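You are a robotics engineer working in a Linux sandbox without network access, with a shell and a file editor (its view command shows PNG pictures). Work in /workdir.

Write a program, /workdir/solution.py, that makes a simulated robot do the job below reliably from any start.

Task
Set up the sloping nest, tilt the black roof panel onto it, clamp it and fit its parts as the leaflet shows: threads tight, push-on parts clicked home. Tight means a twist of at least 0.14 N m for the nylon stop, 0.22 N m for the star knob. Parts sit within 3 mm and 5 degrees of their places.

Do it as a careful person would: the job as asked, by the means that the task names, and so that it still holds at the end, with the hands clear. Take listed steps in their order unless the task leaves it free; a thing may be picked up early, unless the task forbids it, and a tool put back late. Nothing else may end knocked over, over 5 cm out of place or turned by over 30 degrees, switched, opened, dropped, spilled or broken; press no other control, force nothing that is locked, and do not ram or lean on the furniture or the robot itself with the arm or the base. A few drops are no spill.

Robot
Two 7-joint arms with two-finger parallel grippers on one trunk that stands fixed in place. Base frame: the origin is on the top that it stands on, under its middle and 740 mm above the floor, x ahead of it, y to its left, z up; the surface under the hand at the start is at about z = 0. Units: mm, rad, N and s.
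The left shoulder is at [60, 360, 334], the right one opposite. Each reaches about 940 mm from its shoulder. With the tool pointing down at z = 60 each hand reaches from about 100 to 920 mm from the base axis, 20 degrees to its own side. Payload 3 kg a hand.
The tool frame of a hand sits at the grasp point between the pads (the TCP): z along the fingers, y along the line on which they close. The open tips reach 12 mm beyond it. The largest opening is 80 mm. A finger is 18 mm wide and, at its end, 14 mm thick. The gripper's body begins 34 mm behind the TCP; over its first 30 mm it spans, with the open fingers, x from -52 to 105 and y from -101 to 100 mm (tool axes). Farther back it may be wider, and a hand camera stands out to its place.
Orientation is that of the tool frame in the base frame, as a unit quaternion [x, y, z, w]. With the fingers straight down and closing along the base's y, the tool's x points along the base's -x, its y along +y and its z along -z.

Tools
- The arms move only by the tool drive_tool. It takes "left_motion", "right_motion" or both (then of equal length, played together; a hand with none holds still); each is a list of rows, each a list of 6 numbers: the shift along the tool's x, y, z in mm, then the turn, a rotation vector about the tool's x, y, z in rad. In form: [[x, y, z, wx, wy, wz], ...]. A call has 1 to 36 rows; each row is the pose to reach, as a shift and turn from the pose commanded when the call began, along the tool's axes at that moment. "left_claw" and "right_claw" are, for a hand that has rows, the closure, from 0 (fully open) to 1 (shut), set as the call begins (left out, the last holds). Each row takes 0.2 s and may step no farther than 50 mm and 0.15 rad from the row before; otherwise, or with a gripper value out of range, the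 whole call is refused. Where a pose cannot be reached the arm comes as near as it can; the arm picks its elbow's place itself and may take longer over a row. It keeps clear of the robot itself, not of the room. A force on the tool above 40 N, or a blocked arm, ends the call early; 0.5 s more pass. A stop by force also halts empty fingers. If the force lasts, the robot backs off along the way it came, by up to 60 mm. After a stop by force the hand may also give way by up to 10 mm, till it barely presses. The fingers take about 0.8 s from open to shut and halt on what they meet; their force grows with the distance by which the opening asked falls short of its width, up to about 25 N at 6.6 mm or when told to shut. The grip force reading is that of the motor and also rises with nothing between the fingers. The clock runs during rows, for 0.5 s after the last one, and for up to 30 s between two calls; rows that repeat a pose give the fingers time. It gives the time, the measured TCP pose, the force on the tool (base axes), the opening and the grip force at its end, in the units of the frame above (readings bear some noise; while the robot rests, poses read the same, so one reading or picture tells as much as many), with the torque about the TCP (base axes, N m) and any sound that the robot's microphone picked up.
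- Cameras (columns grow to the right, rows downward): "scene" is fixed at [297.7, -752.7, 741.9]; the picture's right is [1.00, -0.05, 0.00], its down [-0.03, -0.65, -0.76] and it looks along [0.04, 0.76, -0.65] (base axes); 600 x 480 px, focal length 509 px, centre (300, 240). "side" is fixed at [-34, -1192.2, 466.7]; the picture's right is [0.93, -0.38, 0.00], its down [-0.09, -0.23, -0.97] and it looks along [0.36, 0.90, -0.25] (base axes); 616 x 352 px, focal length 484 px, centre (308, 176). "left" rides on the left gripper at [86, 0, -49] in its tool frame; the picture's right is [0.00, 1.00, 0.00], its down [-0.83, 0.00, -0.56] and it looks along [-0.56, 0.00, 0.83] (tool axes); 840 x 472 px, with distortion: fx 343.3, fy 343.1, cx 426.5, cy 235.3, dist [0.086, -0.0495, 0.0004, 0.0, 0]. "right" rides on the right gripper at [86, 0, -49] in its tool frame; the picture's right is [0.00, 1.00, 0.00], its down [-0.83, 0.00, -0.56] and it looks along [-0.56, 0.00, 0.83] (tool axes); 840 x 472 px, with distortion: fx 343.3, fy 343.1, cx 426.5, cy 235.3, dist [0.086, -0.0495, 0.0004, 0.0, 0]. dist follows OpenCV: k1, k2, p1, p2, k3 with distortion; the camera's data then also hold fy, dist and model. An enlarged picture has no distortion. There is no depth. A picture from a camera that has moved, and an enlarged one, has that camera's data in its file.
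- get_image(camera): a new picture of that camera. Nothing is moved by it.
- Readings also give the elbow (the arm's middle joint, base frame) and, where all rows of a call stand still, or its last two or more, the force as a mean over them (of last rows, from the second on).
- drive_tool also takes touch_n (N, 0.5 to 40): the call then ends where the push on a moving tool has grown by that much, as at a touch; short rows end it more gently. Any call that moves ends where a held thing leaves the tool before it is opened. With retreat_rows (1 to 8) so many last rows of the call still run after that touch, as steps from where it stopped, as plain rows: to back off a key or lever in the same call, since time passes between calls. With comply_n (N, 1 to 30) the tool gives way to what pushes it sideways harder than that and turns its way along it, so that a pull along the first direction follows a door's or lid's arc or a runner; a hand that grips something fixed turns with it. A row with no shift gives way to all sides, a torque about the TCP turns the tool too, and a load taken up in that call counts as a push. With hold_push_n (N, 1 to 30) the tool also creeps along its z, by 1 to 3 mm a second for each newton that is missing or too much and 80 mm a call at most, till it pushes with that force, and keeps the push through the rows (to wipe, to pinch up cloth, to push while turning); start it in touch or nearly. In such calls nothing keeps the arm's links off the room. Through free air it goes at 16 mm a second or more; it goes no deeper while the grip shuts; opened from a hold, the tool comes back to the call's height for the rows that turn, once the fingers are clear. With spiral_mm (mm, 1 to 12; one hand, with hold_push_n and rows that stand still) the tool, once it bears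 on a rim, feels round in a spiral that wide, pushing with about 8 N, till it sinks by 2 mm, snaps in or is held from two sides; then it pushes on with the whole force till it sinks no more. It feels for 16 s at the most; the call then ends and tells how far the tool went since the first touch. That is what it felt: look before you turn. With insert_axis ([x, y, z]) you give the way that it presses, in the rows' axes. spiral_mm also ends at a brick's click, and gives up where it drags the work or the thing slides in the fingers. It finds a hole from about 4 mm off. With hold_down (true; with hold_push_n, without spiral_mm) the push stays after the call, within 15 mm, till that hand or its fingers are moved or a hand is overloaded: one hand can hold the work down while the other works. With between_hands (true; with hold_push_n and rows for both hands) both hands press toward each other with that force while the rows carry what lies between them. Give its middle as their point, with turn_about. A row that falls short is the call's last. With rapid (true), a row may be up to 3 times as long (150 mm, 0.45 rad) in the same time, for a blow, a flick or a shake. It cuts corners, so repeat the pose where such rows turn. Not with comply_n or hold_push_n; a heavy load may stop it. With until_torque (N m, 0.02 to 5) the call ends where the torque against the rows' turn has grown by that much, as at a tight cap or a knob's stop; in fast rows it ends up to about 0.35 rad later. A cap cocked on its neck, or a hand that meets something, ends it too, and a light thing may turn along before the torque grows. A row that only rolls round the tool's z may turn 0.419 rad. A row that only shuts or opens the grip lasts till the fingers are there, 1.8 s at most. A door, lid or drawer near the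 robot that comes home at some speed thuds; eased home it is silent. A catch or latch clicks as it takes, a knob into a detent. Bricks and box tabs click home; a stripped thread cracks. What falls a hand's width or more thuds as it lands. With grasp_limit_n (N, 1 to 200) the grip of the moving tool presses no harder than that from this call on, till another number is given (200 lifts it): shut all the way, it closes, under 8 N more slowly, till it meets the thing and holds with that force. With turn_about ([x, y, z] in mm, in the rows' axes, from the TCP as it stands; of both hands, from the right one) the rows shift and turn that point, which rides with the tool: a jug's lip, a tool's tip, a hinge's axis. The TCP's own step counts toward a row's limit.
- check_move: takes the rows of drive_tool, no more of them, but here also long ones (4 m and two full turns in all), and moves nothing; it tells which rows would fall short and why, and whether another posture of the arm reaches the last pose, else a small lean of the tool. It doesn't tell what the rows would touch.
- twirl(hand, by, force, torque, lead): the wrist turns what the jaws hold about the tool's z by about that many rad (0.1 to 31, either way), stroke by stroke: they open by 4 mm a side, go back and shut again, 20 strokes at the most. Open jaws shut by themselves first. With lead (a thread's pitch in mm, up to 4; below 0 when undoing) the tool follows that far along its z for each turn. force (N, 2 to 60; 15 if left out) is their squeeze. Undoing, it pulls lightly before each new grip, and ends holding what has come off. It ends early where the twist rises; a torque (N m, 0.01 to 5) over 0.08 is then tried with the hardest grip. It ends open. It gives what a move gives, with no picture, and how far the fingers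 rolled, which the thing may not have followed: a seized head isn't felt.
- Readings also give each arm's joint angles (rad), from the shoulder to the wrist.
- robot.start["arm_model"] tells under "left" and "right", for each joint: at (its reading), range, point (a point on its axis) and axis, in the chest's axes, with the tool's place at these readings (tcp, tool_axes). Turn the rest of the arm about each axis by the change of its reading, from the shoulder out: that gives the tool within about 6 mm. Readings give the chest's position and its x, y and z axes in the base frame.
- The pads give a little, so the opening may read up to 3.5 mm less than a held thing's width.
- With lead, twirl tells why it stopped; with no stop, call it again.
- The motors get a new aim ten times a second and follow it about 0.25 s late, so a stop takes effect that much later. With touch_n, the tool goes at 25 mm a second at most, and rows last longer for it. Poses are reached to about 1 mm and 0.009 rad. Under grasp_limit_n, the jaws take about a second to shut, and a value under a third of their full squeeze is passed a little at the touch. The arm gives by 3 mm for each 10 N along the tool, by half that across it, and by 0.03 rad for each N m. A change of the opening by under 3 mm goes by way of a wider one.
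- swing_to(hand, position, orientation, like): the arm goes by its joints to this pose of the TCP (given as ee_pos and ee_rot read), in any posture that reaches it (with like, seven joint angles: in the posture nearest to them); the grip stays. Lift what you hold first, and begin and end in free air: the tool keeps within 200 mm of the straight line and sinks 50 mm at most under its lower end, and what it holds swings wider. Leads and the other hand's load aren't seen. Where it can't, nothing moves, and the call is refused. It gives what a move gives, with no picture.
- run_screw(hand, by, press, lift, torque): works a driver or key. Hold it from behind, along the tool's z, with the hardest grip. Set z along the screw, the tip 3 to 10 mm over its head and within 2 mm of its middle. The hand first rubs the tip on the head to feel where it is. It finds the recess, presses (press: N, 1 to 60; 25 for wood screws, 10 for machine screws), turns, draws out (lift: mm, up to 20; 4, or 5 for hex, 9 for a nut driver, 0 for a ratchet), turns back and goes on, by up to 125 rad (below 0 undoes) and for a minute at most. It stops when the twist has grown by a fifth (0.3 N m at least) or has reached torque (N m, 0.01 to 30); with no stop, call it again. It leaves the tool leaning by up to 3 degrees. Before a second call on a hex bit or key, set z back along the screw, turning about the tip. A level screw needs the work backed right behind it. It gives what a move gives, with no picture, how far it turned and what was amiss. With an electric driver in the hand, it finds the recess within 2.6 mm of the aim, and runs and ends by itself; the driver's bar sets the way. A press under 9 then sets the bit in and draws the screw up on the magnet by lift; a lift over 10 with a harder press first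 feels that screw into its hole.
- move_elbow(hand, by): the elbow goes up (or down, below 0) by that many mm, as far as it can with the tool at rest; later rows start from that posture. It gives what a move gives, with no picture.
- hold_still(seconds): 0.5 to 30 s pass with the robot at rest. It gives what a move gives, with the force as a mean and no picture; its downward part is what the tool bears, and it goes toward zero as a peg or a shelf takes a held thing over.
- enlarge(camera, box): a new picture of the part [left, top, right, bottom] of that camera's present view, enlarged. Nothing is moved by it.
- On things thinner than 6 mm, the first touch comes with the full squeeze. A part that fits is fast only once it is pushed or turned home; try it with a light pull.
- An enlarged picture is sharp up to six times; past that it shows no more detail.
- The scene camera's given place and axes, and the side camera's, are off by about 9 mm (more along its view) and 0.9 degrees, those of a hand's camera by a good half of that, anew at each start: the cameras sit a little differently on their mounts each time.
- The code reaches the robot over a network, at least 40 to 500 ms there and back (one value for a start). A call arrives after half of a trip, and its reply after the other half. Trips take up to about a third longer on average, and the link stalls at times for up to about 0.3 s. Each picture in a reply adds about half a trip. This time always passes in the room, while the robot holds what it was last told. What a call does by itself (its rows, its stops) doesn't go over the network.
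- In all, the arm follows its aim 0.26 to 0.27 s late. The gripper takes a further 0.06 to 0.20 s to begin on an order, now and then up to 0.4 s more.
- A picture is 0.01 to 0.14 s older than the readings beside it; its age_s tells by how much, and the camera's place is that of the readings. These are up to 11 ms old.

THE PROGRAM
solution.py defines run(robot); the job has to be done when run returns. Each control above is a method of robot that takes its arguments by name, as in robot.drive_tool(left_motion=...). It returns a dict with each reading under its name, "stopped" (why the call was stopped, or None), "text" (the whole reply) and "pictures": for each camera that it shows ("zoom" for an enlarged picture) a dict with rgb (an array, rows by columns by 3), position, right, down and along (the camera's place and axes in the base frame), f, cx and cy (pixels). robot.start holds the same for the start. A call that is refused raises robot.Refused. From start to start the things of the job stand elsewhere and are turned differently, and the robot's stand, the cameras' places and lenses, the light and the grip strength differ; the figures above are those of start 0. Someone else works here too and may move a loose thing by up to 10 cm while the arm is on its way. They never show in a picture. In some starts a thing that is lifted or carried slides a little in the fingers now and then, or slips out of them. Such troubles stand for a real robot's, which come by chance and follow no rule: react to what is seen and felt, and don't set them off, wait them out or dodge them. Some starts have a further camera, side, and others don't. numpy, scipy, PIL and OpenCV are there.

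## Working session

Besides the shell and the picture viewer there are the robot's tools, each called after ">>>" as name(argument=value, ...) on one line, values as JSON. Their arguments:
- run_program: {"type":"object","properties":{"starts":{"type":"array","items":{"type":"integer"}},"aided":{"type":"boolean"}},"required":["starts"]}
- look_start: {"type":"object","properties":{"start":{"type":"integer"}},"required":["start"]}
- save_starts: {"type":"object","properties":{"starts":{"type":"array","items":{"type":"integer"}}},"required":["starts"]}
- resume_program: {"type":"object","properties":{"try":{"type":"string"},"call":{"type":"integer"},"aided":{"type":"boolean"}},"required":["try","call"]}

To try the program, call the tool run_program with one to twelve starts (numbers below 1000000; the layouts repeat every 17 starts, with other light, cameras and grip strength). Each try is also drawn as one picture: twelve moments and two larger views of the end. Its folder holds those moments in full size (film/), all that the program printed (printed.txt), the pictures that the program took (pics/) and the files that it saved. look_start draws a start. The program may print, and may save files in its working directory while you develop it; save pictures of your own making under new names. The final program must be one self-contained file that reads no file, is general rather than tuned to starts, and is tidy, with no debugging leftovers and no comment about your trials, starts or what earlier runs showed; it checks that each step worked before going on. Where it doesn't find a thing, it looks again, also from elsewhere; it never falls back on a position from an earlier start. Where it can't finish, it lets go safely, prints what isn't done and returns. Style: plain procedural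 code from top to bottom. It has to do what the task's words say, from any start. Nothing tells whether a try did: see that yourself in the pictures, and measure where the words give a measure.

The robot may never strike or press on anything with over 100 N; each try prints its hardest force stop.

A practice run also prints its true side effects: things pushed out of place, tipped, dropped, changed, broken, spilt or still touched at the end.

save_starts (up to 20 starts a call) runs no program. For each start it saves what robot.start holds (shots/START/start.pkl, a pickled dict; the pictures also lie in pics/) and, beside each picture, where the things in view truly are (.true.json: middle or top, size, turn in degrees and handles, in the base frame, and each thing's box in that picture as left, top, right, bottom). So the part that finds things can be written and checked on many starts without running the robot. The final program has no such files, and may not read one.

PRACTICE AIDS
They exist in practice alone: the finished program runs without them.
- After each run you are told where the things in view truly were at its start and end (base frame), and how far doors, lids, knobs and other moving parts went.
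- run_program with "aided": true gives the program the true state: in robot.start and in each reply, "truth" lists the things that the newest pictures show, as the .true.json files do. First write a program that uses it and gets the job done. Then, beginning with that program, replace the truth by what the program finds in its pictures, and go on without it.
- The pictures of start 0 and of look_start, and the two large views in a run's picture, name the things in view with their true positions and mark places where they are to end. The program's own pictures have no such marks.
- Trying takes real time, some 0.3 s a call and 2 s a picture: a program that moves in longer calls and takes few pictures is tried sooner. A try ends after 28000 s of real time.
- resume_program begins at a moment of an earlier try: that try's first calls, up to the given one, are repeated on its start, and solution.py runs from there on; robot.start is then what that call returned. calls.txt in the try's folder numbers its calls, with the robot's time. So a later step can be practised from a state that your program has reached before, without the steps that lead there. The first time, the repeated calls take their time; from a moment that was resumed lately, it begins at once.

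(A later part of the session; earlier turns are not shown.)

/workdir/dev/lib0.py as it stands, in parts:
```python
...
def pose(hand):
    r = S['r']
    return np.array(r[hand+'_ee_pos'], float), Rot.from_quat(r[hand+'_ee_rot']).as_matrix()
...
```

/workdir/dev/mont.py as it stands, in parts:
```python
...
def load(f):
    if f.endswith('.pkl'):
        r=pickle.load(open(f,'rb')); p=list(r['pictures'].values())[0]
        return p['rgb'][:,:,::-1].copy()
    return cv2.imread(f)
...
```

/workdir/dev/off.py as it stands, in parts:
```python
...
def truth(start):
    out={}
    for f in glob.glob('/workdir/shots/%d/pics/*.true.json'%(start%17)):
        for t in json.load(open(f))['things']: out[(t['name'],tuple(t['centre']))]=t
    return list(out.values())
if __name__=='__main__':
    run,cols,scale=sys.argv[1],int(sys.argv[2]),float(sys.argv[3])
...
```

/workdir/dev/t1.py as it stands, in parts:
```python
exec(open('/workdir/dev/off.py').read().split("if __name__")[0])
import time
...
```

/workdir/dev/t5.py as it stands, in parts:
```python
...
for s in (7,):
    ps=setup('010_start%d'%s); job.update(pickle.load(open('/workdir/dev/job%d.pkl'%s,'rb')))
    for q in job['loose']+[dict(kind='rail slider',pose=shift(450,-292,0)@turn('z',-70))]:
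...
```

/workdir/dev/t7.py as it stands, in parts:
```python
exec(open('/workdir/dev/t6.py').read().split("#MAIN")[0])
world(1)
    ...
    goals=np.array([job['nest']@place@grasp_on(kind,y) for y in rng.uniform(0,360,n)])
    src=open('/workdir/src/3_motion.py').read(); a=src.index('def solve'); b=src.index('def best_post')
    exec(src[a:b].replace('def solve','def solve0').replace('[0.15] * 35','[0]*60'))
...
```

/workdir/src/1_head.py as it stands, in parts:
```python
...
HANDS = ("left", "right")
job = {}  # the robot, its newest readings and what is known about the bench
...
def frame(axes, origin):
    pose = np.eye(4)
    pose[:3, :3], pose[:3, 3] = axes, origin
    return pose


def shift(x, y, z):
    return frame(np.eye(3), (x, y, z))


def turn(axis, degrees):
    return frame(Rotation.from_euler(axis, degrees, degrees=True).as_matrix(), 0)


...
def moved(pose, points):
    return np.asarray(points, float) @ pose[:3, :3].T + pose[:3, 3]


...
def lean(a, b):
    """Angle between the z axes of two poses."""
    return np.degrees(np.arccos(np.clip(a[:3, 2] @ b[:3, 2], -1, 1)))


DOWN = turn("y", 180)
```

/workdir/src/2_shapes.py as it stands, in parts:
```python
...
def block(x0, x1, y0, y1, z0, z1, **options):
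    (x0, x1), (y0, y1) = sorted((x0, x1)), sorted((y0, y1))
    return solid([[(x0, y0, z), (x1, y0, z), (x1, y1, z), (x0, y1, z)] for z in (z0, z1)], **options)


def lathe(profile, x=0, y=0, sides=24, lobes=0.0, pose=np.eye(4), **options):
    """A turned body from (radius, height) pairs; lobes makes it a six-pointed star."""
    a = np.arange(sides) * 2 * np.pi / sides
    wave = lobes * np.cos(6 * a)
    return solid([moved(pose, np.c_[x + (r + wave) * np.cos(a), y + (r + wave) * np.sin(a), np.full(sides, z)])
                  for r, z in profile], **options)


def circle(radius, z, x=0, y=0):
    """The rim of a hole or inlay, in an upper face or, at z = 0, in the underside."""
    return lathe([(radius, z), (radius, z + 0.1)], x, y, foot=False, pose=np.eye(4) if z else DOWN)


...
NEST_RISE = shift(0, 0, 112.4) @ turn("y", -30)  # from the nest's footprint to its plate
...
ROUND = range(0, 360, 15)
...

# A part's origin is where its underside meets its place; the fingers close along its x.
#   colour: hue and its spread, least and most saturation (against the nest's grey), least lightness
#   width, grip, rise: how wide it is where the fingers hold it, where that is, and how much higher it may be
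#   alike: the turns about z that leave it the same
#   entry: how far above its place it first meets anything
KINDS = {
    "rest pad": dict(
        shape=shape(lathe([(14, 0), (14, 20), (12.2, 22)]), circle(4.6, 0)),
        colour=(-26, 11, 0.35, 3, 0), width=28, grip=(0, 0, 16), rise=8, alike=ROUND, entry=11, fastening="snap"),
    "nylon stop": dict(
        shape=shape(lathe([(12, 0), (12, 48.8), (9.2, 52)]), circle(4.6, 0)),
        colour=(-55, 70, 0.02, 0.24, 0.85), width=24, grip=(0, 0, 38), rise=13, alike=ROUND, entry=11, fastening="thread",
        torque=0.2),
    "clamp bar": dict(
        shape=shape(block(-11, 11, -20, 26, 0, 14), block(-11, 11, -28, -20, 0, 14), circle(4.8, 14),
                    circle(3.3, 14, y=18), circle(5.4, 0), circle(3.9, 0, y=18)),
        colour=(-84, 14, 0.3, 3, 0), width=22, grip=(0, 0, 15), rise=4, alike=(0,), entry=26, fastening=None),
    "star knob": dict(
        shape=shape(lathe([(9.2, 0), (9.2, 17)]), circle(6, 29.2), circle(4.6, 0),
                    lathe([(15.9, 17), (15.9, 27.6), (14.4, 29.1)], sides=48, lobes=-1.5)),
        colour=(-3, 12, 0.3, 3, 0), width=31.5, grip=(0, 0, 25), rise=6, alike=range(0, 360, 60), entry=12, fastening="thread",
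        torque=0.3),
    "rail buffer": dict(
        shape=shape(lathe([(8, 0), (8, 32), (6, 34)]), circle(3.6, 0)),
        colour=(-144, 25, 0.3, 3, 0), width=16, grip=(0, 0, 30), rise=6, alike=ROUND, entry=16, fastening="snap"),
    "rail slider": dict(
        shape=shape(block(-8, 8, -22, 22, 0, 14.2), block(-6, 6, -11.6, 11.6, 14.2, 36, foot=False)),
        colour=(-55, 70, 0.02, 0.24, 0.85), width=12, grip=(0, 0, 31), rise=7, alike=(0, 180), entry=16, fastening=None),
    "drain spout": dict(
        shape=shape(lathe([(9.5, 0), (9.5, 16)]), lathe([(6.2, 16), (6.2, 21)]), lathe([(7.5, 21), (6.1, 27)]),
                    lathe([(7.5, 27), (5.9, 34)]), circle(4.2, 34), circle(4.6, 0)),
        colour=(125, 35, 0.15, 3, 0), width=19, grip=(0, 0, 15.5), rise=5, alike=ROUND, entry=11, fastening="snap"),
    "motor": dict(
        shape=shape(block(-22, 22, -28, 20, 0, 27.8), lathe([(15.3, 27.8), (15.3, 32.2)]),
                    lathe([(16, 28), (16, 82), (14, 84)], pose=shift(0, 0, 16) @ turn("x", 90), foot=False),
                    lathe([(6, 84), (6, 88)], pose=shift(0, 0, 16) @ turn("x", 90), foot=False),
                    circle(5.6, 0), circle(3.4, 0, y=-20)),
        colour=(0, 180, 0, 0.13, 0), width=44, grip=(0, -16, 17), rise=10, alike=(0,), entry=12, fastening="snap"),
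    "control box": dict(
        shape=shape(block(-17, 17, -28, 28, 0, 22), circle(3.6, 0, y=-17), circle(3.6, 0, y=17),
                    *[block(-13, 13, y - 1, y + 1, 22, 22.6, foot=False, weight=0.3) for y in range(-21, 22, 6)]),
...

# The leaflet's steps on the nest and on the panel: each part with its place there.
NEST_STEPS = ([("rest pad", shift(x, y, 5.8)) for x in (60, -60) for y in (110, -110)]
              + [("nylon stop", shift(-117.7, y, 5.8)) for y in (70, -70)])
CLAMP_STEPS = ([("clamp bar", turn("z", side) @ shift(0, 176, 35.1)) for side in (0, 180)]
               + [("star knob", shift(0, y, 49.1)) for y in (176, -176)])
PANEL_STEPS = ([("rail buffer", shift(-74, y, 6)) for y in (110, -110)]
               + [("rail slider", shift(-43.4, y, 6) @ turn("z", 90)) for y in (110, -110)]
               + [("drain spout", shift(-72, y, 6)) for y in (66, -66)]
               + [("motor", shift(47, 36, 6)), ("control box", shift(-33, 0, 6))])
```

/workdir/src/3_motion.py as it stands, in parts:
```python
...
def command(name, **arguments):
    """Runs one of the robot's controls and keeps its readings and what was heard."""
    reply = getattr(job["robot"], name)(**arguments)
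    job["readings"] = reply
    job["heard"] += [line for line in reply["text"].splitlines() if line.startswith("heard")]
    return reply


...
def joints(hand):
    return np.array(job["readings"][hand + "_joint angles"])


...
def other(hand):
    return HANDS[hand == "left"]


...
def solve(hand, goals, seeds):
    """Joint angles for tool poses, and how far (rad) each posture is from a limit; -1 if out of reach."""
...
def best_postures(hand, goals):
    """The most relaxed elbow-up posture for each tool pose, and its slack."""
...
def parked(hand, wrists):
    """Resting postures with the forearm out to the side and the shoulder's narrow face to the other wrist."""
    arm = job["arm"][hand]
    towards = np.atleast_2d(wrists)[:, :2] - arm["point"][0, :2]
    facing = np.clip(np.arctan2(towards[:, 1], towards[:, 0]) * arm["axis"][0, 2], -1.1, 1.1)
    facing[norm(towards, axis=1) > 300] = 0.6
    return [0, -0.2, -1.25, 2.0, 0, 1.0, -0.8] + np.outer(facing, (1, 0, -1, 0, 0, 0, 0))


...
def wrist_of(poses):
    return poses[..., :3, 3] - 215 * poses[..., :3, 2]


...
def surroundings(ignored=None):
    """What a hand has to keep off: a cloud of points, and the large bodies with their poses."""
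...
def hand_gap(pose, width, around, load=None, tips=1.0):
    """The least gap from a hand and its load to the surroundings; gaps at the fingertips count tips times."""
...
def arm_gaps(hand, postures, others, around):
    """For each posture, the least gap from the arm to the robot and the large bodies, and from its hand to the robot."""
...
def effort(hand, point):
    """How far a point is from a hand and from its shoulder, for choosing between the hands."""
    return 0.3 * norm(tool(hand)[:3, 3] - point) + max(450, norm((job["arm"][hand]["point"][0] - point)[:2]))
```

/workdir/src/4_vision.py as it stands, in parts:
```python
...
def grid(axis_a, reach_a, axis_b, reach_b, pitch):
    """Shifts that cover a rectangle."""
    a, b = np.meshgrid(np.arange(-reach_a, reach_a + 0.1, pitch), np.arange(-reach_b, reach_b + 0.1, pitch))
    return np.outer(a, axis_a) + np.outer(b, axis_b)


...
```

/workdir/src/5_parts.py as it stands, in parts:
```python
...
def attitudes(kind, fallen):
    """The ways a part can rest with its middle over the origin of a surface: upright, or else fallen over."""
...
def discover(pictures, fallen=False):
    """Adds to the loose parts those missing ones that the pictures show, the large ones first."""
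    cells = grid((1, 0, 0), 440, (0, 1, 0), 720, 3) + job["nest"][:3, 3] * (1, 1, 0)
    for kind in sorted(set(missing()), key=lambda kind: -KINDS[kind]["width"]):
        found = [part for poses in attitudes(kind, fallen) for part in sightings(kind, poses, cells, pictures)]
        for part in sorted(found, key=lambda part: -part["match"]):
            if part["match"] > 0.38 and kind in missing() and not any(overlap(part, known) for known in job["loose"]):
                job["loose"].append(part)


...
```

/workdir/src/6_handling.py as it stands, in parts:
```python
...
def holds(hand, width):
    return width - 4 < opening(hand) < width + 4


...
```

```bash
cd /workdir && python - <<'EOF'
import re
s=open('src/2_shapes.py').read()
a=s.index('# A part\'s origin is where'); b=s.index("# The leaflet's steps")
new='''# A part's origin is where its underside meets its place; the fingers close along its x.
#   colour: hue and its spread, least and most saturation (against the nest's grey), least lightness
#   grip: the y at which the fingers hold it, and the heights that they may choose from, best first
#   alike: the turns about z that leave it the same
#   entry: how far above its place it first meets anything
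#   snaps, torque: whether it clicks home, and the twist (N m) that tightens its thread
KINDS = {
    "rest pad": dict(
        shape=shape(lathe([(14, 0), (14, 20), (12.2, 22)]), circle(4.6, 0)),
        colour=(-26, 11, 0.35, 3, 0), grip=(0, (16, 24)), alike=ROUND, entry=11, snaps=True),
    "nylon stop": dict(
        shape=shape(lathe([(12, 0), (12, 48.8), (9.2, 52)]), circle(4.6, 0)),
        colour=(-55, 70, 0.02, 0.24, 0.85), grip=(0, (26, 38, 51)), alike=ROUND, entry=11, torque=0.2),
    "clamp bar": dict(
        shape=shape(block(-11, 11, -20, 26, 0, 14), block(-11, 11, -28, -20, 0, 14), circle(4.8, 14),
                    circle(3.3, 14, y=18), circle(5.4, 0), circle(3.9, 0, y=18)),
        colour=(-84, 14, 0.3, 3, 0), grip=(-1, (15, 19)), alike=(0,), entry=26),
    "star knob": dict(
        shape=shape(lathe([(9.2, 0), (9.2, 17)]), circle(6, 29.2), circle(4.6, 0),
                    lathe([(15.9, 17), (15.9, 27.6), (14.4, 29.1)], sides=48, lobes=-1.5)),
        colour=(-3, 12, 0.3, 3, 0), grip=(0, (25, 31)), alike=range(0, 360, 60), entry=12, torque=0.3),
    "rail buffer": dict(
        shape=shape(lathe([(8, 0), (8, 32), (6, 34)]), circle(3.6, 0)),
        colour=(-144, 25, 0.3, 3, 0), grip=(0, (30, 36)), alike=ROUND, entry=16, snaps=True),
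    "rail slider": dict(
        shape=shape(block(-8, 8, -22, 22, 0, 14.2), block(-6, 6, -11.6, 11.6, 14.2, 36, foot=False)),
        colour=(-55, 70, 0.02, 0.24, 0.85), grip=(0, (31, 38)), alike=(0, 180), entry=16),
    "drain spout": dict(
        shape=shape(lathe([(9.5, 0), (9.5, 16)]), lathe([(6.2, 16), (6.2, 21)]), lathe([(7.5, 21), (6.1, 27)]),
                    lathe([(7.5, 27), (5.9, 34)]), circle(4.2, 34), circle(4.6, 0)),
        colour=(125, 35, 0.15, 3, 0), grip=(0, (15.5, 20.5)), alike=ROUND, entry=11, snaps=True),
    "motor": dict(
        shape=shape(block(-22, 22, -28, 20, 0, 27.8), lathe([(15.3, 27.8), (15.3, 32.2)]),
                    lathe([(16, 28), (16, 82), (14, 84)], pose=shift(0, 0, 16) @ turn("x", 90), foot=False),
                    lathe([(6, 84), (6, 88)], pose=shift(0, 0, 16) @ turn("x", 90), foot=False),
                    circle(5.6, 0), circle(3.4, 0, y=-20)),
        colour=(0, 180, 0, 0.13, 0), grip=(-16, (17, 27)), alike=(0,), entry=12, snaps=True),
    "control box": dict(
        shape=shape(block(-17, 17, -28, 28, 0, 22), circle(3.6, 0, y=-17), circle(3.6, 0, y=17),
                    *[block(-13, 13, y - 1, y + 1, 22, 22.6, foot=False, weight=0.3) for y in range(-21, 22, 6)]),
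        colour=(-58, 35, 0.08, 0.35, 0), grip=(0, (16, 24)), alike=(0, 180), entry=10, snaps=True),
}

'''
open('src/2_shapes.py','w').write(s[:a]+new+s[b:])
s=open('src/5_parts.py').read()
s=s.replace('key=lambda kind: -KINDS[kind]["width"]','key=lambda kind: -np.ptp(KINDS[kind]["shape"]["cloud"][:, 0])')
open('src/5_parts.py','w').write(s)
s=open('src/3_motion.py').read()
s=s.replace('''    facing[norm(towards, axis=1) > 300] = 0.6
    return [0, -0.2, -1.25, 2.0, 0, 1.0, -0.8] + np.outer''','''    facing[norm(towards, axis=1) > 300] = 0.5
    return [0.15, -0.5, -1.4, 1.9, 0, 1.0, -0.8] + np.outer''')
open('src/3_motion.py','w').write(s)
EOF
rm src/6_handling.py
cat > src/6_grasps.py <<'EOF'
# ---------------------------------------------------------------- planning a grasp

SPARE = 12  # how much wider than a part the fingers open


def hover(pose):
    """Where the tool waits and looks before it goes in to a pose."""
    return shift(0, 0, 40) @ pose @ shift(0, 0, -30)


def grasp_on(kind, yaw=0, tilt=0, height=0):
    """The tool's pose in the frame of a part that it holds."""
    y, heights = KINDS[kind]["grip"]
    return shift(0, y, max(height, heights[0] + min(abs(tilt) / 7, 3))) @ turn("z", 90 + yaw) @ turn("y", 180 + tilt)


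def load_box(kind, grasp):
    """The x, y and z ranges that a held part takes up in the tool's frame."""
    points = moved(inv(grasp), KINDS[kind]["shape"]["point"])
    return np.c_[points.min(0), points.max(0)].ravel()


def open_width(kind, grasp):
    return np.ptp(load_box(kind, grasp)[2:4]) + SPARE


def off_bench(pose):
    """A tool pose lifted as far as the fingertips need to clear the bench."""
    return shift(0, 0, max(0, 2.5 - moved(pose, [(-9, 0, 12), (9, 0, 12)])[:, 2].min())) @ pose


def approaches(hand, goals, hovers, width, ignored=None):
    """For ways in from hovering poses to goals: the posture to hover in, and the way's cost (inf if barred)."""
    goals, hovers, around = np.array(goals), np.array(hovers), surroundings(ignored)
    postures, slack = best_postures(hand, hovers)
    finals, final_slack = solve(hand, goals, postures)
    others = parked(other(hand), wrist_of(goals))
    room = np.minimum(arm_gaps(hand, postures, others, around), arm_gaps(hand, finals, others, around))
    slack, costs = np.minimum(slack, final_slack), np.full(len(goals), np.inf)
    for i in np.flatnonzero((slack > 0.06) & (room > 27)):
        gap = 20
        for share in (0, 0.25, 0.6, 1):
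            if gap > 5:
                gap = min(gap, hand_gap(goals[i] + share * (hovers[i] - goals[i]), width, around, tips=3))
        if gap > 5:
            costs[i] = (10 / gap + 20 / (min(room[i], 60) - 20) + 0.15 / min(slack[i], 0.5)
                        + 0.05 * np.abs(postures[i] - joints(hand)).max())
    return postures, costs


def taking(hand, part, grasps):
    goals = [part["pose"] @ grasp for grasp in grasps]
    return approaches(hand, goals, [hover(goal) for goal in goals], open_width(part["kind"], grasps[0]), part)


def placing(hand, kind, places, grasps):
    above = shift(0, 0, KINDS[kind]["entry"] + 12)
    return approaches(hand, [place @ grasp for place, grasp in zip(places, grasps)],
                      [shift(0, 0, 30) @ place @ above @ grasp for place, grasp in zip(places, grasps)],
                      open_width(kind, grasps[0]))


def plan_direct(parts, place):
    """The best way to take one of some parts straight to a place: part, hand, grasp and posture, or None."""
    kind, best, least = parts[0]["kind"], None, np.inf
    alike, heights = KINDS[kind]["alike"], KINDS[kind]["grip"][1]
    yaws = sorted({(yaw + flip) % 360 for yaw in alike for flip in (0, 180)})
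    for tilt, height, hand in product((0, -15, 15, -30, 30), heights, HANDS):
        extra = abs(tilt) / 30 + 0.4 * heights.index(height) + effort(hand, place[:3, 3]) / 1000
        if least < extra + 2.9:
            continue
        grasps = [grasp_on(kind, yaw, tilt, height) for yaw in yaws]
        ends = placing(hand, kind, [place] * len(yaws), grasps)[1]
        ends = np.array([min(ends[yaws.index((yaw + step) % 360)] for step in alike) for yaw in yaws])
        for part in parts:
            if part["pose"][2, 2] > 0.7 and ends.min() < np.inf:
                postures, costs = taking(hand, part, grasps)
                i = np.argmin(costs + ends)
                if costs[i] + ends[i] + extra < least:
                    best, least = (part, hand, grasps[i], postures[i]), costs[i] + ends[i] + extra
    return best


def plan_any(parts):
    """The best way to take one of some parts at all, as nearly from its top as can be, or None."""
    kind, best, least = parts[0]["kind"], None, np.inf
    for part, hand, crosswise in product(parts, HANDS, (0, 90)):
        yaws = {(yaw + flip + crosswise) % 360 for yaw in KINDS[kind]["alike"] for flip in (0, 180)}
        goals = [part["pose"] @ grasp_on(kind, *how) for how in product(yaws, range(-165, 181, 15), KINDS[kind]["grip"][1])]
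        grasps = [inv(part["pose"]) @ off_bench(goal) for goal in goals if lean(goal, DOWN) < 55 and abs(goal[2, 1]) < 0.1]
        if grasps and open_width(kind, grasps[0]) < 80:
            postures, costs = taking(hand, part, grasps)
            costs += [lean(grasp, DOWN) / 15 for grasp in grasps]
            i = np.argmin(costs)
            if costs[i] < least:
                best, least = (part, hand, grasps[i], postures[i]), costs[i]
    return best


def open_spots():
    """Some places on the bench, far apart, that have room around them and that both hands reach well."""
    spots = grid((1, 0, 0), 240, (0, 1, 0), 420, 20) + (400, -120, 0)
    room = np.array([norm(surroundings_flat - spot, axis=1).min()
                     for surroundings_flat in [surroundings()[0] * (1, 1, 0)] for spot in spots])
    x, y, _ = moved(NEST_RISE @ inv(job["nest"]), spots).T
    merit = np.where((room < 45) | ((x > -140) & (y > -240)), -np.inf, np.minimum(room, 120))
    for hand in HANDS:
        distance = norm(spots[:, :2] - job["arm"][hand]["point"][0, :2], axis=1)
        merit -= 0.7 * np.abs(distance - np.clip(distance, 340, 720))
    chosen = []
    while len(chosen) < 6 and merit.max() > -np.inf:
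        chosen.append(spots[merit.argmax()])
        merit[norm(spots - chosen[-1], axis=1) < 70] = -np.inf
    return chosen


def plan_rest(hand, kind, grasp, place):
    """Where to set a held part down for a better grasp, upright if it can be: its pose and a posture, or None."""
    fallback, spots = None, open_spots()
    for poses in attitudes(kind, False) + attitudes(kind, True)[::-1]:
        for spot in spots:
            rests = [shift(*spot) @ turn("z", heading) @ poses[0] for heading in range(0, 360, 30)]
            goals = [off_bench(rest @ grasp) for rest in rests]
            postures, costs = approaches(hand, goals, [hover(goal) for goal in goals], open_width(kind, grasp))
            usable = [i for i in np.argsort(costs) if costs[i] < np.inf]
            for i in usable[:1 if len(KINDS[kind]["alike"]) > 2 else 5]:
                fallback = fallback or (rests[i], postures[i])
                if rests[i][2, 2] < 0.7 or plan_direct([dict(kind=kind, pose=rests[i])], place):
                    return rests[i], postures[i]
        if fallback:
            break
    return fallback


def plan_strokes(hand, kind, place):
    """How to turn a part on its stud: the posture and grasp to begin a stroke in and its length, or None."""
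    yaws = np.arange(0, 360, 15)
    postures, slack = best_postures(hand, [place @ grasp_on(kind, yaw) for yaw in yaws])
    arm = job["arm"][hand]
    middle = np.argmin(np.abs(2 * postures[:, 6] - arm["low"][6] - arm["high"][6]) + 99 * (slack < 0))
    rolls = np.arange(-150, 151, 15)
    grasps = [grasp_on(kind, yaws[middle] - roll) for roll in rolls]
    goals = np.array([place @ shift(0, 0, 4) @ grasp for grasp in grasps])
    seeds = postures[middle] + np.outer(np.radians(rolls), np.eye(7)[6]) * (arm["axis"][6] @ arm["tool"][:3, 2])
    postures, slack = solve(hand, goals, seeds)
    around = surroundings()
    room = np.minimum(arm_gaps(hand, postures, parked(other(hand), wrist_of(goals)), around), 400 * slack)
    room = np.minimum(room, [4 * hand_gap(goal, open_width(kind, grasps[0]), around, tips=3) for goal in goals])
    for least, steps in product((35, 27, 20), (8, 4)):
        spans = [room[i:i + steps + 1].min() for i in range(len(rolls) - steps)]
        if max(spans) > least:
            return least, grasps[int(np.argmax(spans))], 15 * steps, room
    return 0, None, 0, room


EOF
cat > dev/t6.py <<'EOF'
exec(open('/workdir/dev/off.py').read().split("if __name__")[0])
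import time
base=pickle.load(open('/workdir/dev/job2.pkl','rb'))
PANEL_PLACE = shift(-0.7, 0, 27.8)
def world(s):
    f='/workdir/dev/job%d.pkl'%s
    if os.path.exists(f): job.update(pickle.load(open(f,'rb')))
    else:
        job.update(base); T=truth(s); c=[t for t in T if 'panel' in t['name']][0]['centre']
        job['nest']=shift(c[0]+35,c[1]-355,0)@NEST_RISE; job['panel']=shift(c[0],c[1],35)@turn('z',90)
        job['loose']=[dict(kind=t['name'],pose=shift(*t['centre'][:2],0)@turn('z',t['yaw']+{'clamp bar':-90,'star knob':30}.get(t['name'],0))) for t in T if t['name'] in KINDS]
    job['fitted']=[]
    for h in HANDS: job['readings'][h+'_joint angles']=parked(h,(900,0,0))[0]
#MAIN
for s in map(int,sys.argv[1:]):
    world(s)
    out=[]; t0=time.time()
    for steps in (NEST_STEPS,CLAMP_STEPS,PANEL_STEPS):
        if steps is CLAMP_STEPS: job['panel']=job['nest']@PANEL_PLACE
        for kind,place in steps:
            place=(job['panel'] if steps is PANEL_STEPS else job['nest'])@place
            txt=kind.split()[-1][:3]+':'
            for k in range(3):
                parts=[p for p in job['loose'] if p['kind']==kind]
                if not parts: break
                plan=plan_direct(parts,place); direct=bool(plan)
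                plan=plan or plan_any(parts)
                if not plan: txt+='NOPICK%s'%parts[0]['pose'][:2,3].round(); forget(parts[0]); break
                part,hand,grasp,q=plan; forget(part)
                txt+=hand[0].upper()+('%.0f'%lean(grasp,DOWN) if lean(grasp,DOWN)>1 else '')
                if direct: break
                rest=plan_rest(hand,kind,grasp,place)
                if not rest: txt+='NOREST'; break
                txt+='>%s'%rest[0][:2,3].round().astype(int); job['loose'].append(dict(kind=kind,pose=rest[0]))
            else: txt+='FAIL'
            if 'torque' in KINDS[kind]: txt+=str([plan_strokes(h,kind,place)[0:3:2] for h in HANDS]).replace(' ','')
            out.append(txt)
            job['fitted'].append(dict(kind=kind,pose=place))
    print(s,job['nest'][:2,3].round(),' '.join(out),'%.0fs'%(time.time()-t0))
EOF
cat > src/7_handling.py <<'EOF'
def forget(part):
    job["loose"] = [known for known in job["loose"] if known is not part]
EOF
export OMP_NUM_THREADS=1; (python dev/t6.py 0 2 5 11 16 12 13 15 > /tmp/a.txt 2>&1 &) ; python dev/t6.py 3 6 8 4 9 10 1 7 14; cat /tmp/a.txt
```

```text
3 [430. 150.] pad:R pad:R30 pad:R30 pad:R30 sto:R[(0,0),(35,120)] sto:R[(35,120),(35,120)] bar:L>[220  19]R15 bar:L45>[181 -40]L kno:R[(0,0),(35,120)] kno:L[(35,120),(35,120)] buf:R15 buf:R30 sli:R sli:L spo:R15 spo:NOPICK[528. -85.] mot:R30 box:R 36s
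6 [430. 150.] pad:R pad:R pad:R pad:NOPICK[285. 325.] sto:R15[(0,0),(35,120)] sto:L30[(35,120),(35,120)] bar:R15 bar:L kno:R15[(0,0),(35,120)] kno:R30[(35,120),(35,120)] buf:R15 buf:R30 sli:R15 sli:L spo:R spo: mot: box: 25s
8 [430. 150.] pad:R pad:R15 pad:R30 pad:NOPICK[289. 346.] sto:R[(0,0),(35,120)] sto:R[(35,120),(35,120)] bar:R bar:L kno:R[(0,0),(35,120)] kno:L[(35,120),(35,120)] buf:R15 buf:R15 sli:R sli:L spo:R spo:R15 mot:R box:R 26s
4 [380. 100.] pad:R pad:R15 pad:R30 pad:R30 sto:R[(0,0),(35,120)] sto:L[(35,120),(35,120)] bar:R30 bar:L>[160  19]L>[160  19]L>[160  19]FAIL kno:R30[(0,0),(35,120)] kno:L[(35,120),(35,120)] buf:R30 buf:L30 sli:R15 sli:L spo:R spo: mot: box: 32s
9 [380. 100.] pad:R pad:R15 pad:R15 pad:NOPICK[246. 161.] sto:R30[(0,0),(35,120)] sto:R30[(35,120),(35,120)] bar:R30 bar:L15 kno:R15[(0,0),(35,120)] kno:L[(35,120),(35,120)] buf:R15 buf:R30 sli:R sli:L spo:NOPICK[ 407. -119.] spo: mot: box: 26s
10 [380. 100.] pad:R pad:R15 pad:R15 pad:R sto:R30[(0,0),(35,120)] sto:R30[(35,120),(35,120)] bar:R30 bar:L15NOREST kno:R15[(0,0),(35,120)] kno:L[(35,120),(35,120)] buf:R15 buf:L30 sli:R15 sli:L spo:R30 spo: mot: box: 24s
1 [380. 200.] pad:R pad:R15 pad:NOPICK[211. 398.] pad:NOPICK[220. 304.] sto:R15[(0,0),(27,60)] sto:R30[(35,120),(35,120)] bar:R15 bar:L15>[ 400 -139]R kno:R15[(0,0),(0,0)] kno:L[(35,120),(35,120)] buf:R15 buf:R30 sli:R15 sli:R15 spo:R15 spo:NOPICK[457. -16.] mot:R15 box:R 34s
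7 [380. 200.] pad:R15 pad:NOPICK[238. 339.] pad:NOPICK[202. 414.] pad:NOPICK[174. 298.] sto:R15[(0,0),(27,60)] sto:R[(35,120),(35,120)] bar:L>[ 500 -221]R15 bar:L30 kno:R30[(0,0),(0,0)] kno:R15>[160 -40]L[(35,120),(35,120)] buf:R15 buf:R15 sli:R15 sli:R15 spo:R15 spo:R30 mot:R30 box:R 41s
14 [380. 200.] pad:R pad:NOPICK[210. 306.] pad:NOPICK[219. 411.] pad:NOPICK[139. 253.] sto:R15[(0,0),(27,60)] sto:R[(35,120),(35,120)] bar:L>[ 500 -261]R15 bar:NOPICK[ 75. -55.] kno:R15[(0,0),(0,0)] kno:L15[(35,120),(35,120)] buf:R15 buf:R30 sli:R15 sli:R15 spo:R15 spo:R15 mot:R30 box:R 36s
0 [430.  50.] pad:R pad:R pad:R pad:R15 sto:R[(27,120),(35,120)] sto:L[(35,120),(35,120)] bar:R15 bar:L>[180  59]R15 kno:L30[(35,120),(35,120)] kno:L30[(35,120),(35,120)] buf:L30 buf:R30 sli:R15 sli:L spo:R15 spo: mot: box: 25s
2 [430.  50.] pad:R pad:R pad:R15 pad:R sto:R[(35,60),(35,120)] sto:L[(35,120),(35,120)] bar:L15 bar:L>[180  39]R30 kno:L30[(35,120),(35,120)] kno:L[(35,120),(35,120)] buf:R15 buf:L15 sli:R15 sli:L spo:R30 spo:NOPICK[ 477. -174.] mot:R30 box:R 34s
5 [430.  50.] pad:R15 pad:R15 pad:R pad:R sto:R[(35,120),(35,120)] sto:L[(35,120),(35,120)] bar:L>[180  59]R15 bar:NOPICK[ 297. -109.] kno:L30[(35,120),(35,120)] kno:L[(35,120),(35,120)] buf:R15 buf:R30 sli:R sli:L spo:L15 spo:R15 mot:R box:R 36s
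11 [430.  50.] pad:R pad:R15 pad:L30 pad:R30 sto:L[(35,120),(35,120)] sto:L30[(35,120),(35,120)] bar:L30 bar:L>[180  59]R15 kno:L30[(35,120),(35,120)] kno:L[(35,120),(35,120)] buf:R15 buf:L sli:R sli:L15 spo:R spo:L30 mot:R45>[180  26]R30 box:R 36s
16 [430.  50.] pad:R pad:R pad:R15 pad:R30 sto:L[(27,120),(35,120)] sto:L[(35,120),(35,120)] bar:L30 bar:L15 kno:L30[(35,120),(35,120)] kno:L[(35,120),(35,120)] buf:R15 buf:R30 sli:R15 sli:L spo:R15 spo: mot: box: 20s
12 [430. 100.] pad:R pad:R15 pad:R30 pad:R30 sto:R15[(0,0),(35,120)] sto:R45>[200  60]R[(35,120),(35,120)] bar:R15 bar:L>[ 180 -101]L kno:R15[(0,0),(35,120)] kno:L[(35,120),(35,120)] buf:R15 buf:NOPICK[299. -64.] sli:R sli:R15 spo:L30 spo: mot: box: 38s
13 [430. 100.] pad:R pad:R15 pad:R pad:R sto:R[(0,0),(35,120)] sto:R15[(35,120),(35,120)] bar:L>[160  -1]R30 bar:NOPICK[293. -59.] kno:L30[(0,0),(35,120)] kno:L[(35,120),(35,120)] buf:R15 buf:L30 sli:R sli:R15 spo:R spo: mot: box: 28s
15 [430. 100.] pad:R pad:R pad:R pad:R sto:R[(0,0),(35,120)] sto:R15[(35,120),(35,120)] bar:L30 bar:L>[180 -39]L30 kno:L30[(0,0),(35,120)] kno:L[(35,120),(35,120)] buf:R30 buf:R30 sli:R sli:L spo:L30 spo: mot: box: 18s
```

```bash
cd /workdir && cat > dev/t8.py <<'EOF'
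exec(open('/workdir/dev/t6.py').read().split("#MAIN")[0])
def diag(s,kind,xy,top=3):
    world(s); order=list(KINDS)
    part=min((p for p in job['loose'] if p['kind']==kind),key=lambda p:norm(p['pose'][:2,3]-xy))
    job['loose']=[p for p in job['loose'] if order.index(p['kind'])>order.index(kind)]+[part]
    if order.index(kind)>1:
        job['panel']=job['nest']@PANEL_PLACE; job['fitted']=[dict(kind=k,pose=job['nest']@p) for k,p in NEST_STEPS]
    print('--',s,kind,part['pose'][:2,3].round(),'rel nest',(part['pose']-job['nest'])[:2,3].round(),'yaw',np.degrees(np.arctan2(part['pose'][1,0],part['pose'][0,0])).round(),[(p['kind'][-4:],(p['pose']-part['pose'])[:2,3].round().tolist()) for p in job['loose'] if 0<norm((p['pose']-part['pose'])[:2,3])<75])
    around=surroundings(part)
    for hand in HANDS:
        yaws=range(0,360,15) if len(KINDS[kind]['alike'])>6 else range(0,360,30) if kind=='star knob' else (0,90,180,270)
        hows=list(product(yaws,range(-45,46,15),KINDS[kind]['grip'][1]))
        goals=np.array([part['pose']@grasp_on(kind,*h) for h in hows]); hovers=np.array([hover(g) for g in goals])
        q,sl=best_postures(hand,hovers); f,fs=solve(hand,goals,q); o=parked(other(hand),wrist_of(goals))
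        r1,r2=arm_gaps(hand,q,o,around),arm_gaps(hand,f,o,around); sl=np.minimum(sl,fs)
        gap=np.array([min(hand_gap(g+t*(h-g),open_width(kind,grasp_on(kind,*w)),around,tips=3) for t in (0,.25,.6,1)) if s_>0 else -9 for g,h,w,s_ in zip(goals,hovers,hows,sl)])
        m=np.minimum(np.minimum(sl/0.06,np.minimum(r1,r2)/27),gap/5)
        print(' ',hand,'; '.join('%s sl%.2f room %.0f %.0f gap %.1f'%(hows[i],sl[i],r1[i],r2[i],gap[i]) for i in np.argsort(-m)[:top]))
#MAIN
for a in [(3,'drain spout',(528,-85)),(6,'rest pad',(285,325)),(8,'rest pad',(289,346)),(9,'rest pad',(246,161)),(9,'drain spout',(407,-119)),(1,'rest pad',(211,398)),(1,'rest pad',(220,304)),(1,'drain spout',(457,-16)),(7,'rest pad',(238,339)),(7,'rest pad',(202,414)),(7,'rest pad',(174,298)),(14,'rest pad',(139,253)),(14,'clamp bar',(75,-55)),(2,'drain spout',(477,-174)),(5,'clamp bar',(297,-109)),(12,'rail buffer',(299,-64)),(13,'clamp bar',(293,-59))]: diag(*a,top=2)
EOF
python dev/t8.py
```

```text
-- 3 drain spout [528. -85.] rel nest [  98. -234.] yaw 3.0 []
  left (330, -30, 20.5) sl0.06 room 63 19 gap 1.0; (330, -30, 15.5) sl0.06 room 63 17 gap 0.7
  right (345, -30, 20.5) sl0.72 room 70 25 gap 2.1; (330, -30, 20.5) sl0.72 room 63 22 gap 1.0
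-- 6 rest pad [285. 325.] rel nest [-145.  175.] yaw -120.0 []
  left (0, 30, 24) sl0.16 room 78 27 gap -2.4; (30, 30, 16) sl0.18 room 68 18 gap -2.6
  right (45, -15, 24) sl0.81 room 39 41 gap 4.9; (225, 15, 24) sl0.81 room 47 63 gap 4.9
-- 8 rest pad [289. 346.] rel nest [-141.  196.] yaw -1.0 []
  left (270, 30, 16) sl0.18 room 66 16 gap -0.9; (225, 45, 24) sl0.31 room 47 1 gap -2.3
  right (285, -15, 24) sl0.75 room 24 33 gap 4.0; (105, 15, 24) sl0.75 room 31 45 gap 4.0
-- 9 rest pad [246. 161.] rel nest [-134.   61.] yaw -80.0 [('stop', [2.0, -47.0])]
  left (0, -30, 16) sl0.00 room 81 78 gap 0.0; (165, 15, 16) sl0.02 room 84 79 gap 0.0
  right (150, 45, 24) sl1.03 room 31 42 gap 0.9; (150, 30, 16) sl0.94 room 58 68 gap 0.9
-- 9 drain spout [ 407. -119.] rel nest [  27. -219.] yaw -82.0 []
  left (90, -30, 20.5) sl0.31 room 51 19 gap 3.4; (90, -30, 15.5) sl0.31 room 50 19 gap 3.4
  right (90, -30, 20.5) sl0.42 room 56 17 gap 3.4; (90, -30, 15.5) sl0.42 room 56 15 gap 3.4
-- 1 rest pad [211. 398.] rel nest [-169.  198.] yaw 0.0 []
  left (345, 45, 24) sl0.03 room 48 21 gap -0.5; (330, 45, 16) sl0.09 room 63 37 gap -0.7
  right (240, 30, 24) sl0.60 room 46 30 gap -0.3; (90, -15, 24) sl0.31 room -4 -3 gap 0.0
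-- 1 rest pad [220. 304.] rel nest [-160.  104.] yaw 2.0 []
  left (180, 45, 24) sl0.04 room 46 21 gap -1.8; (75, -30, 16) sl0.00 room 76 26 gap -2.7
  right (270, 15, 24) sl0.83 room 33 17 gap 4.5; (285, 0, 24) sl0.88 room 9 20 gap 8.1
-- 1 drain spout [457. -16.] rel nest [  77. -216.] yaw -0.0 [('otor', [37.0, -54.0])]
  left (345, -30, 20.5) sl0.04 room 38 16 gap 0.0; (315, -30, 15.5) sl0.07 room 31 17 gap -0.1
  right (345, -30, 20.5) sl0.67 room 50 10 gap 0.0; (315, -30, 15.5) sl0.07 room 31 17 gap -0.1
-- 7 rest pad [238. 339.] rel nest [-142.  140.] yaw -0.0 []
  left (270, 30, 16) sl0.03 room 66 16 gap -1.0; (255, 45, 24) sl0.21 room 31 -12 gap -4.1
  right (105, 15, 16) sl0.79 room 15 21 gap 1.6; (105, 15, 24) sl0.81 room 12 21 gap 0.4
-- 7 rest pad [202. 414.] rel nest [-178.  214.] yaw -1.0 []
  left (330, 45, 24) sl0.10 room 65 40 gap -0.5; (0, 45, 16) sl0.00 room 32 6 gap -0.8
  right (225, 30, 24) sl0.53 room 15 -3 gap -0.0; (225, 30, 16) sl0.54 room 16 -4 gap -0.5
-- 7 rest pad [174. 298.] rel nest [-206.   98.] yaw -0.0 []
  left (195, 45, 16) sl0.02 room 38 15 gap -0.1; (270, 45, 24) sl0.06 room 51 18 gap -0.2
  right (285, 30, 24) sl0.77 room 30 17 gap 13.6; (285, 30, 16) sl0.76 room 31 17 gap 11.3
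-- 14 rest pad [139. 253.] rel nest [-240.   53.] yaw 3.0 [('stop', [4.0, -74.0])]
  left (240, 45, 16) sl0.07 room 56 30 gap 0.0; (225, 45, 16) sl0.09 room 59 38 gap 0.0
  right (30, -15, 24) sl0.85 room 45 27 gap 12.7; (30, -15, 16) sl0.84 room 44 27 gap 11.5
-- 14 clamp bar [ 75. -55.] rel nest [-304. -255.] yaw -173.0 []
  left (270, -30, 19) sl0.47 room 7 4 gap 11.6; (270, -30, 15) sl0.47 room 8 4 gap 8.6
  right (270, -30, 19) sl0.22 room 7 4 gap 11.6; (270, -30, 15) sl0.23 room 8 4 gap 8.6
-- 2 drain spout [ 477. -174.] rel nest [  47. -224.] yaw 3.0 []
  left (0, -30, 15.5) sl0.13 room 55 22 gap 8.2; (0, -30, 20.5) sl0.13 room 56 22 gap 6.6
  right (0, -30, 15.5) sl0.53 room 61 17 gap 8.2; (0, -30, 20.5) sl0.53 room 61 17 gap 6.6
-- 5 clamp bar [ 297. -109.] rel nest [-133. -159.] yaw 156.0 []
  left (270, 30, 19) sl0.67 room 114 50 gap -5.5; (270, 30, 15) sl0.67 room 113 49 gap -5.8
  right (270, 45, 19) sl0.27 room 86 43 gap -1.1; (270, 45, 15) sl0.27 room 86 42 gap -1.4
-- 12 rail buffer [299. -64.] rel nest [-131. -164.] yaw -94.0 []
  left (180, 45, 30) sl0.57 room 79 59 gap 4.8; (195, 45, 36) sl0.65 room 88 61 gap 4.5
  right (180, 45, 30) sl0.27 room 79 59 gap 4.8; (180, 45, 36) sl0.26 room 79 61 gap 2.7
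-- 13 clamp bar [293. -59.] rel nest [-137. -159.] yaw -165.0 [('ffer', [24.0, -62.0])]
  left (270, 30, 19) sl0.62 room 114 54 gap 4.4; (270, 30, 15) sl0.62 room 113 53 gap 3.7
  right (90, 0, 15) sl0.26 room 93 32 gap 0.0; (90, 0, 19) sl0.26 room 96 36 gap 0.0
```

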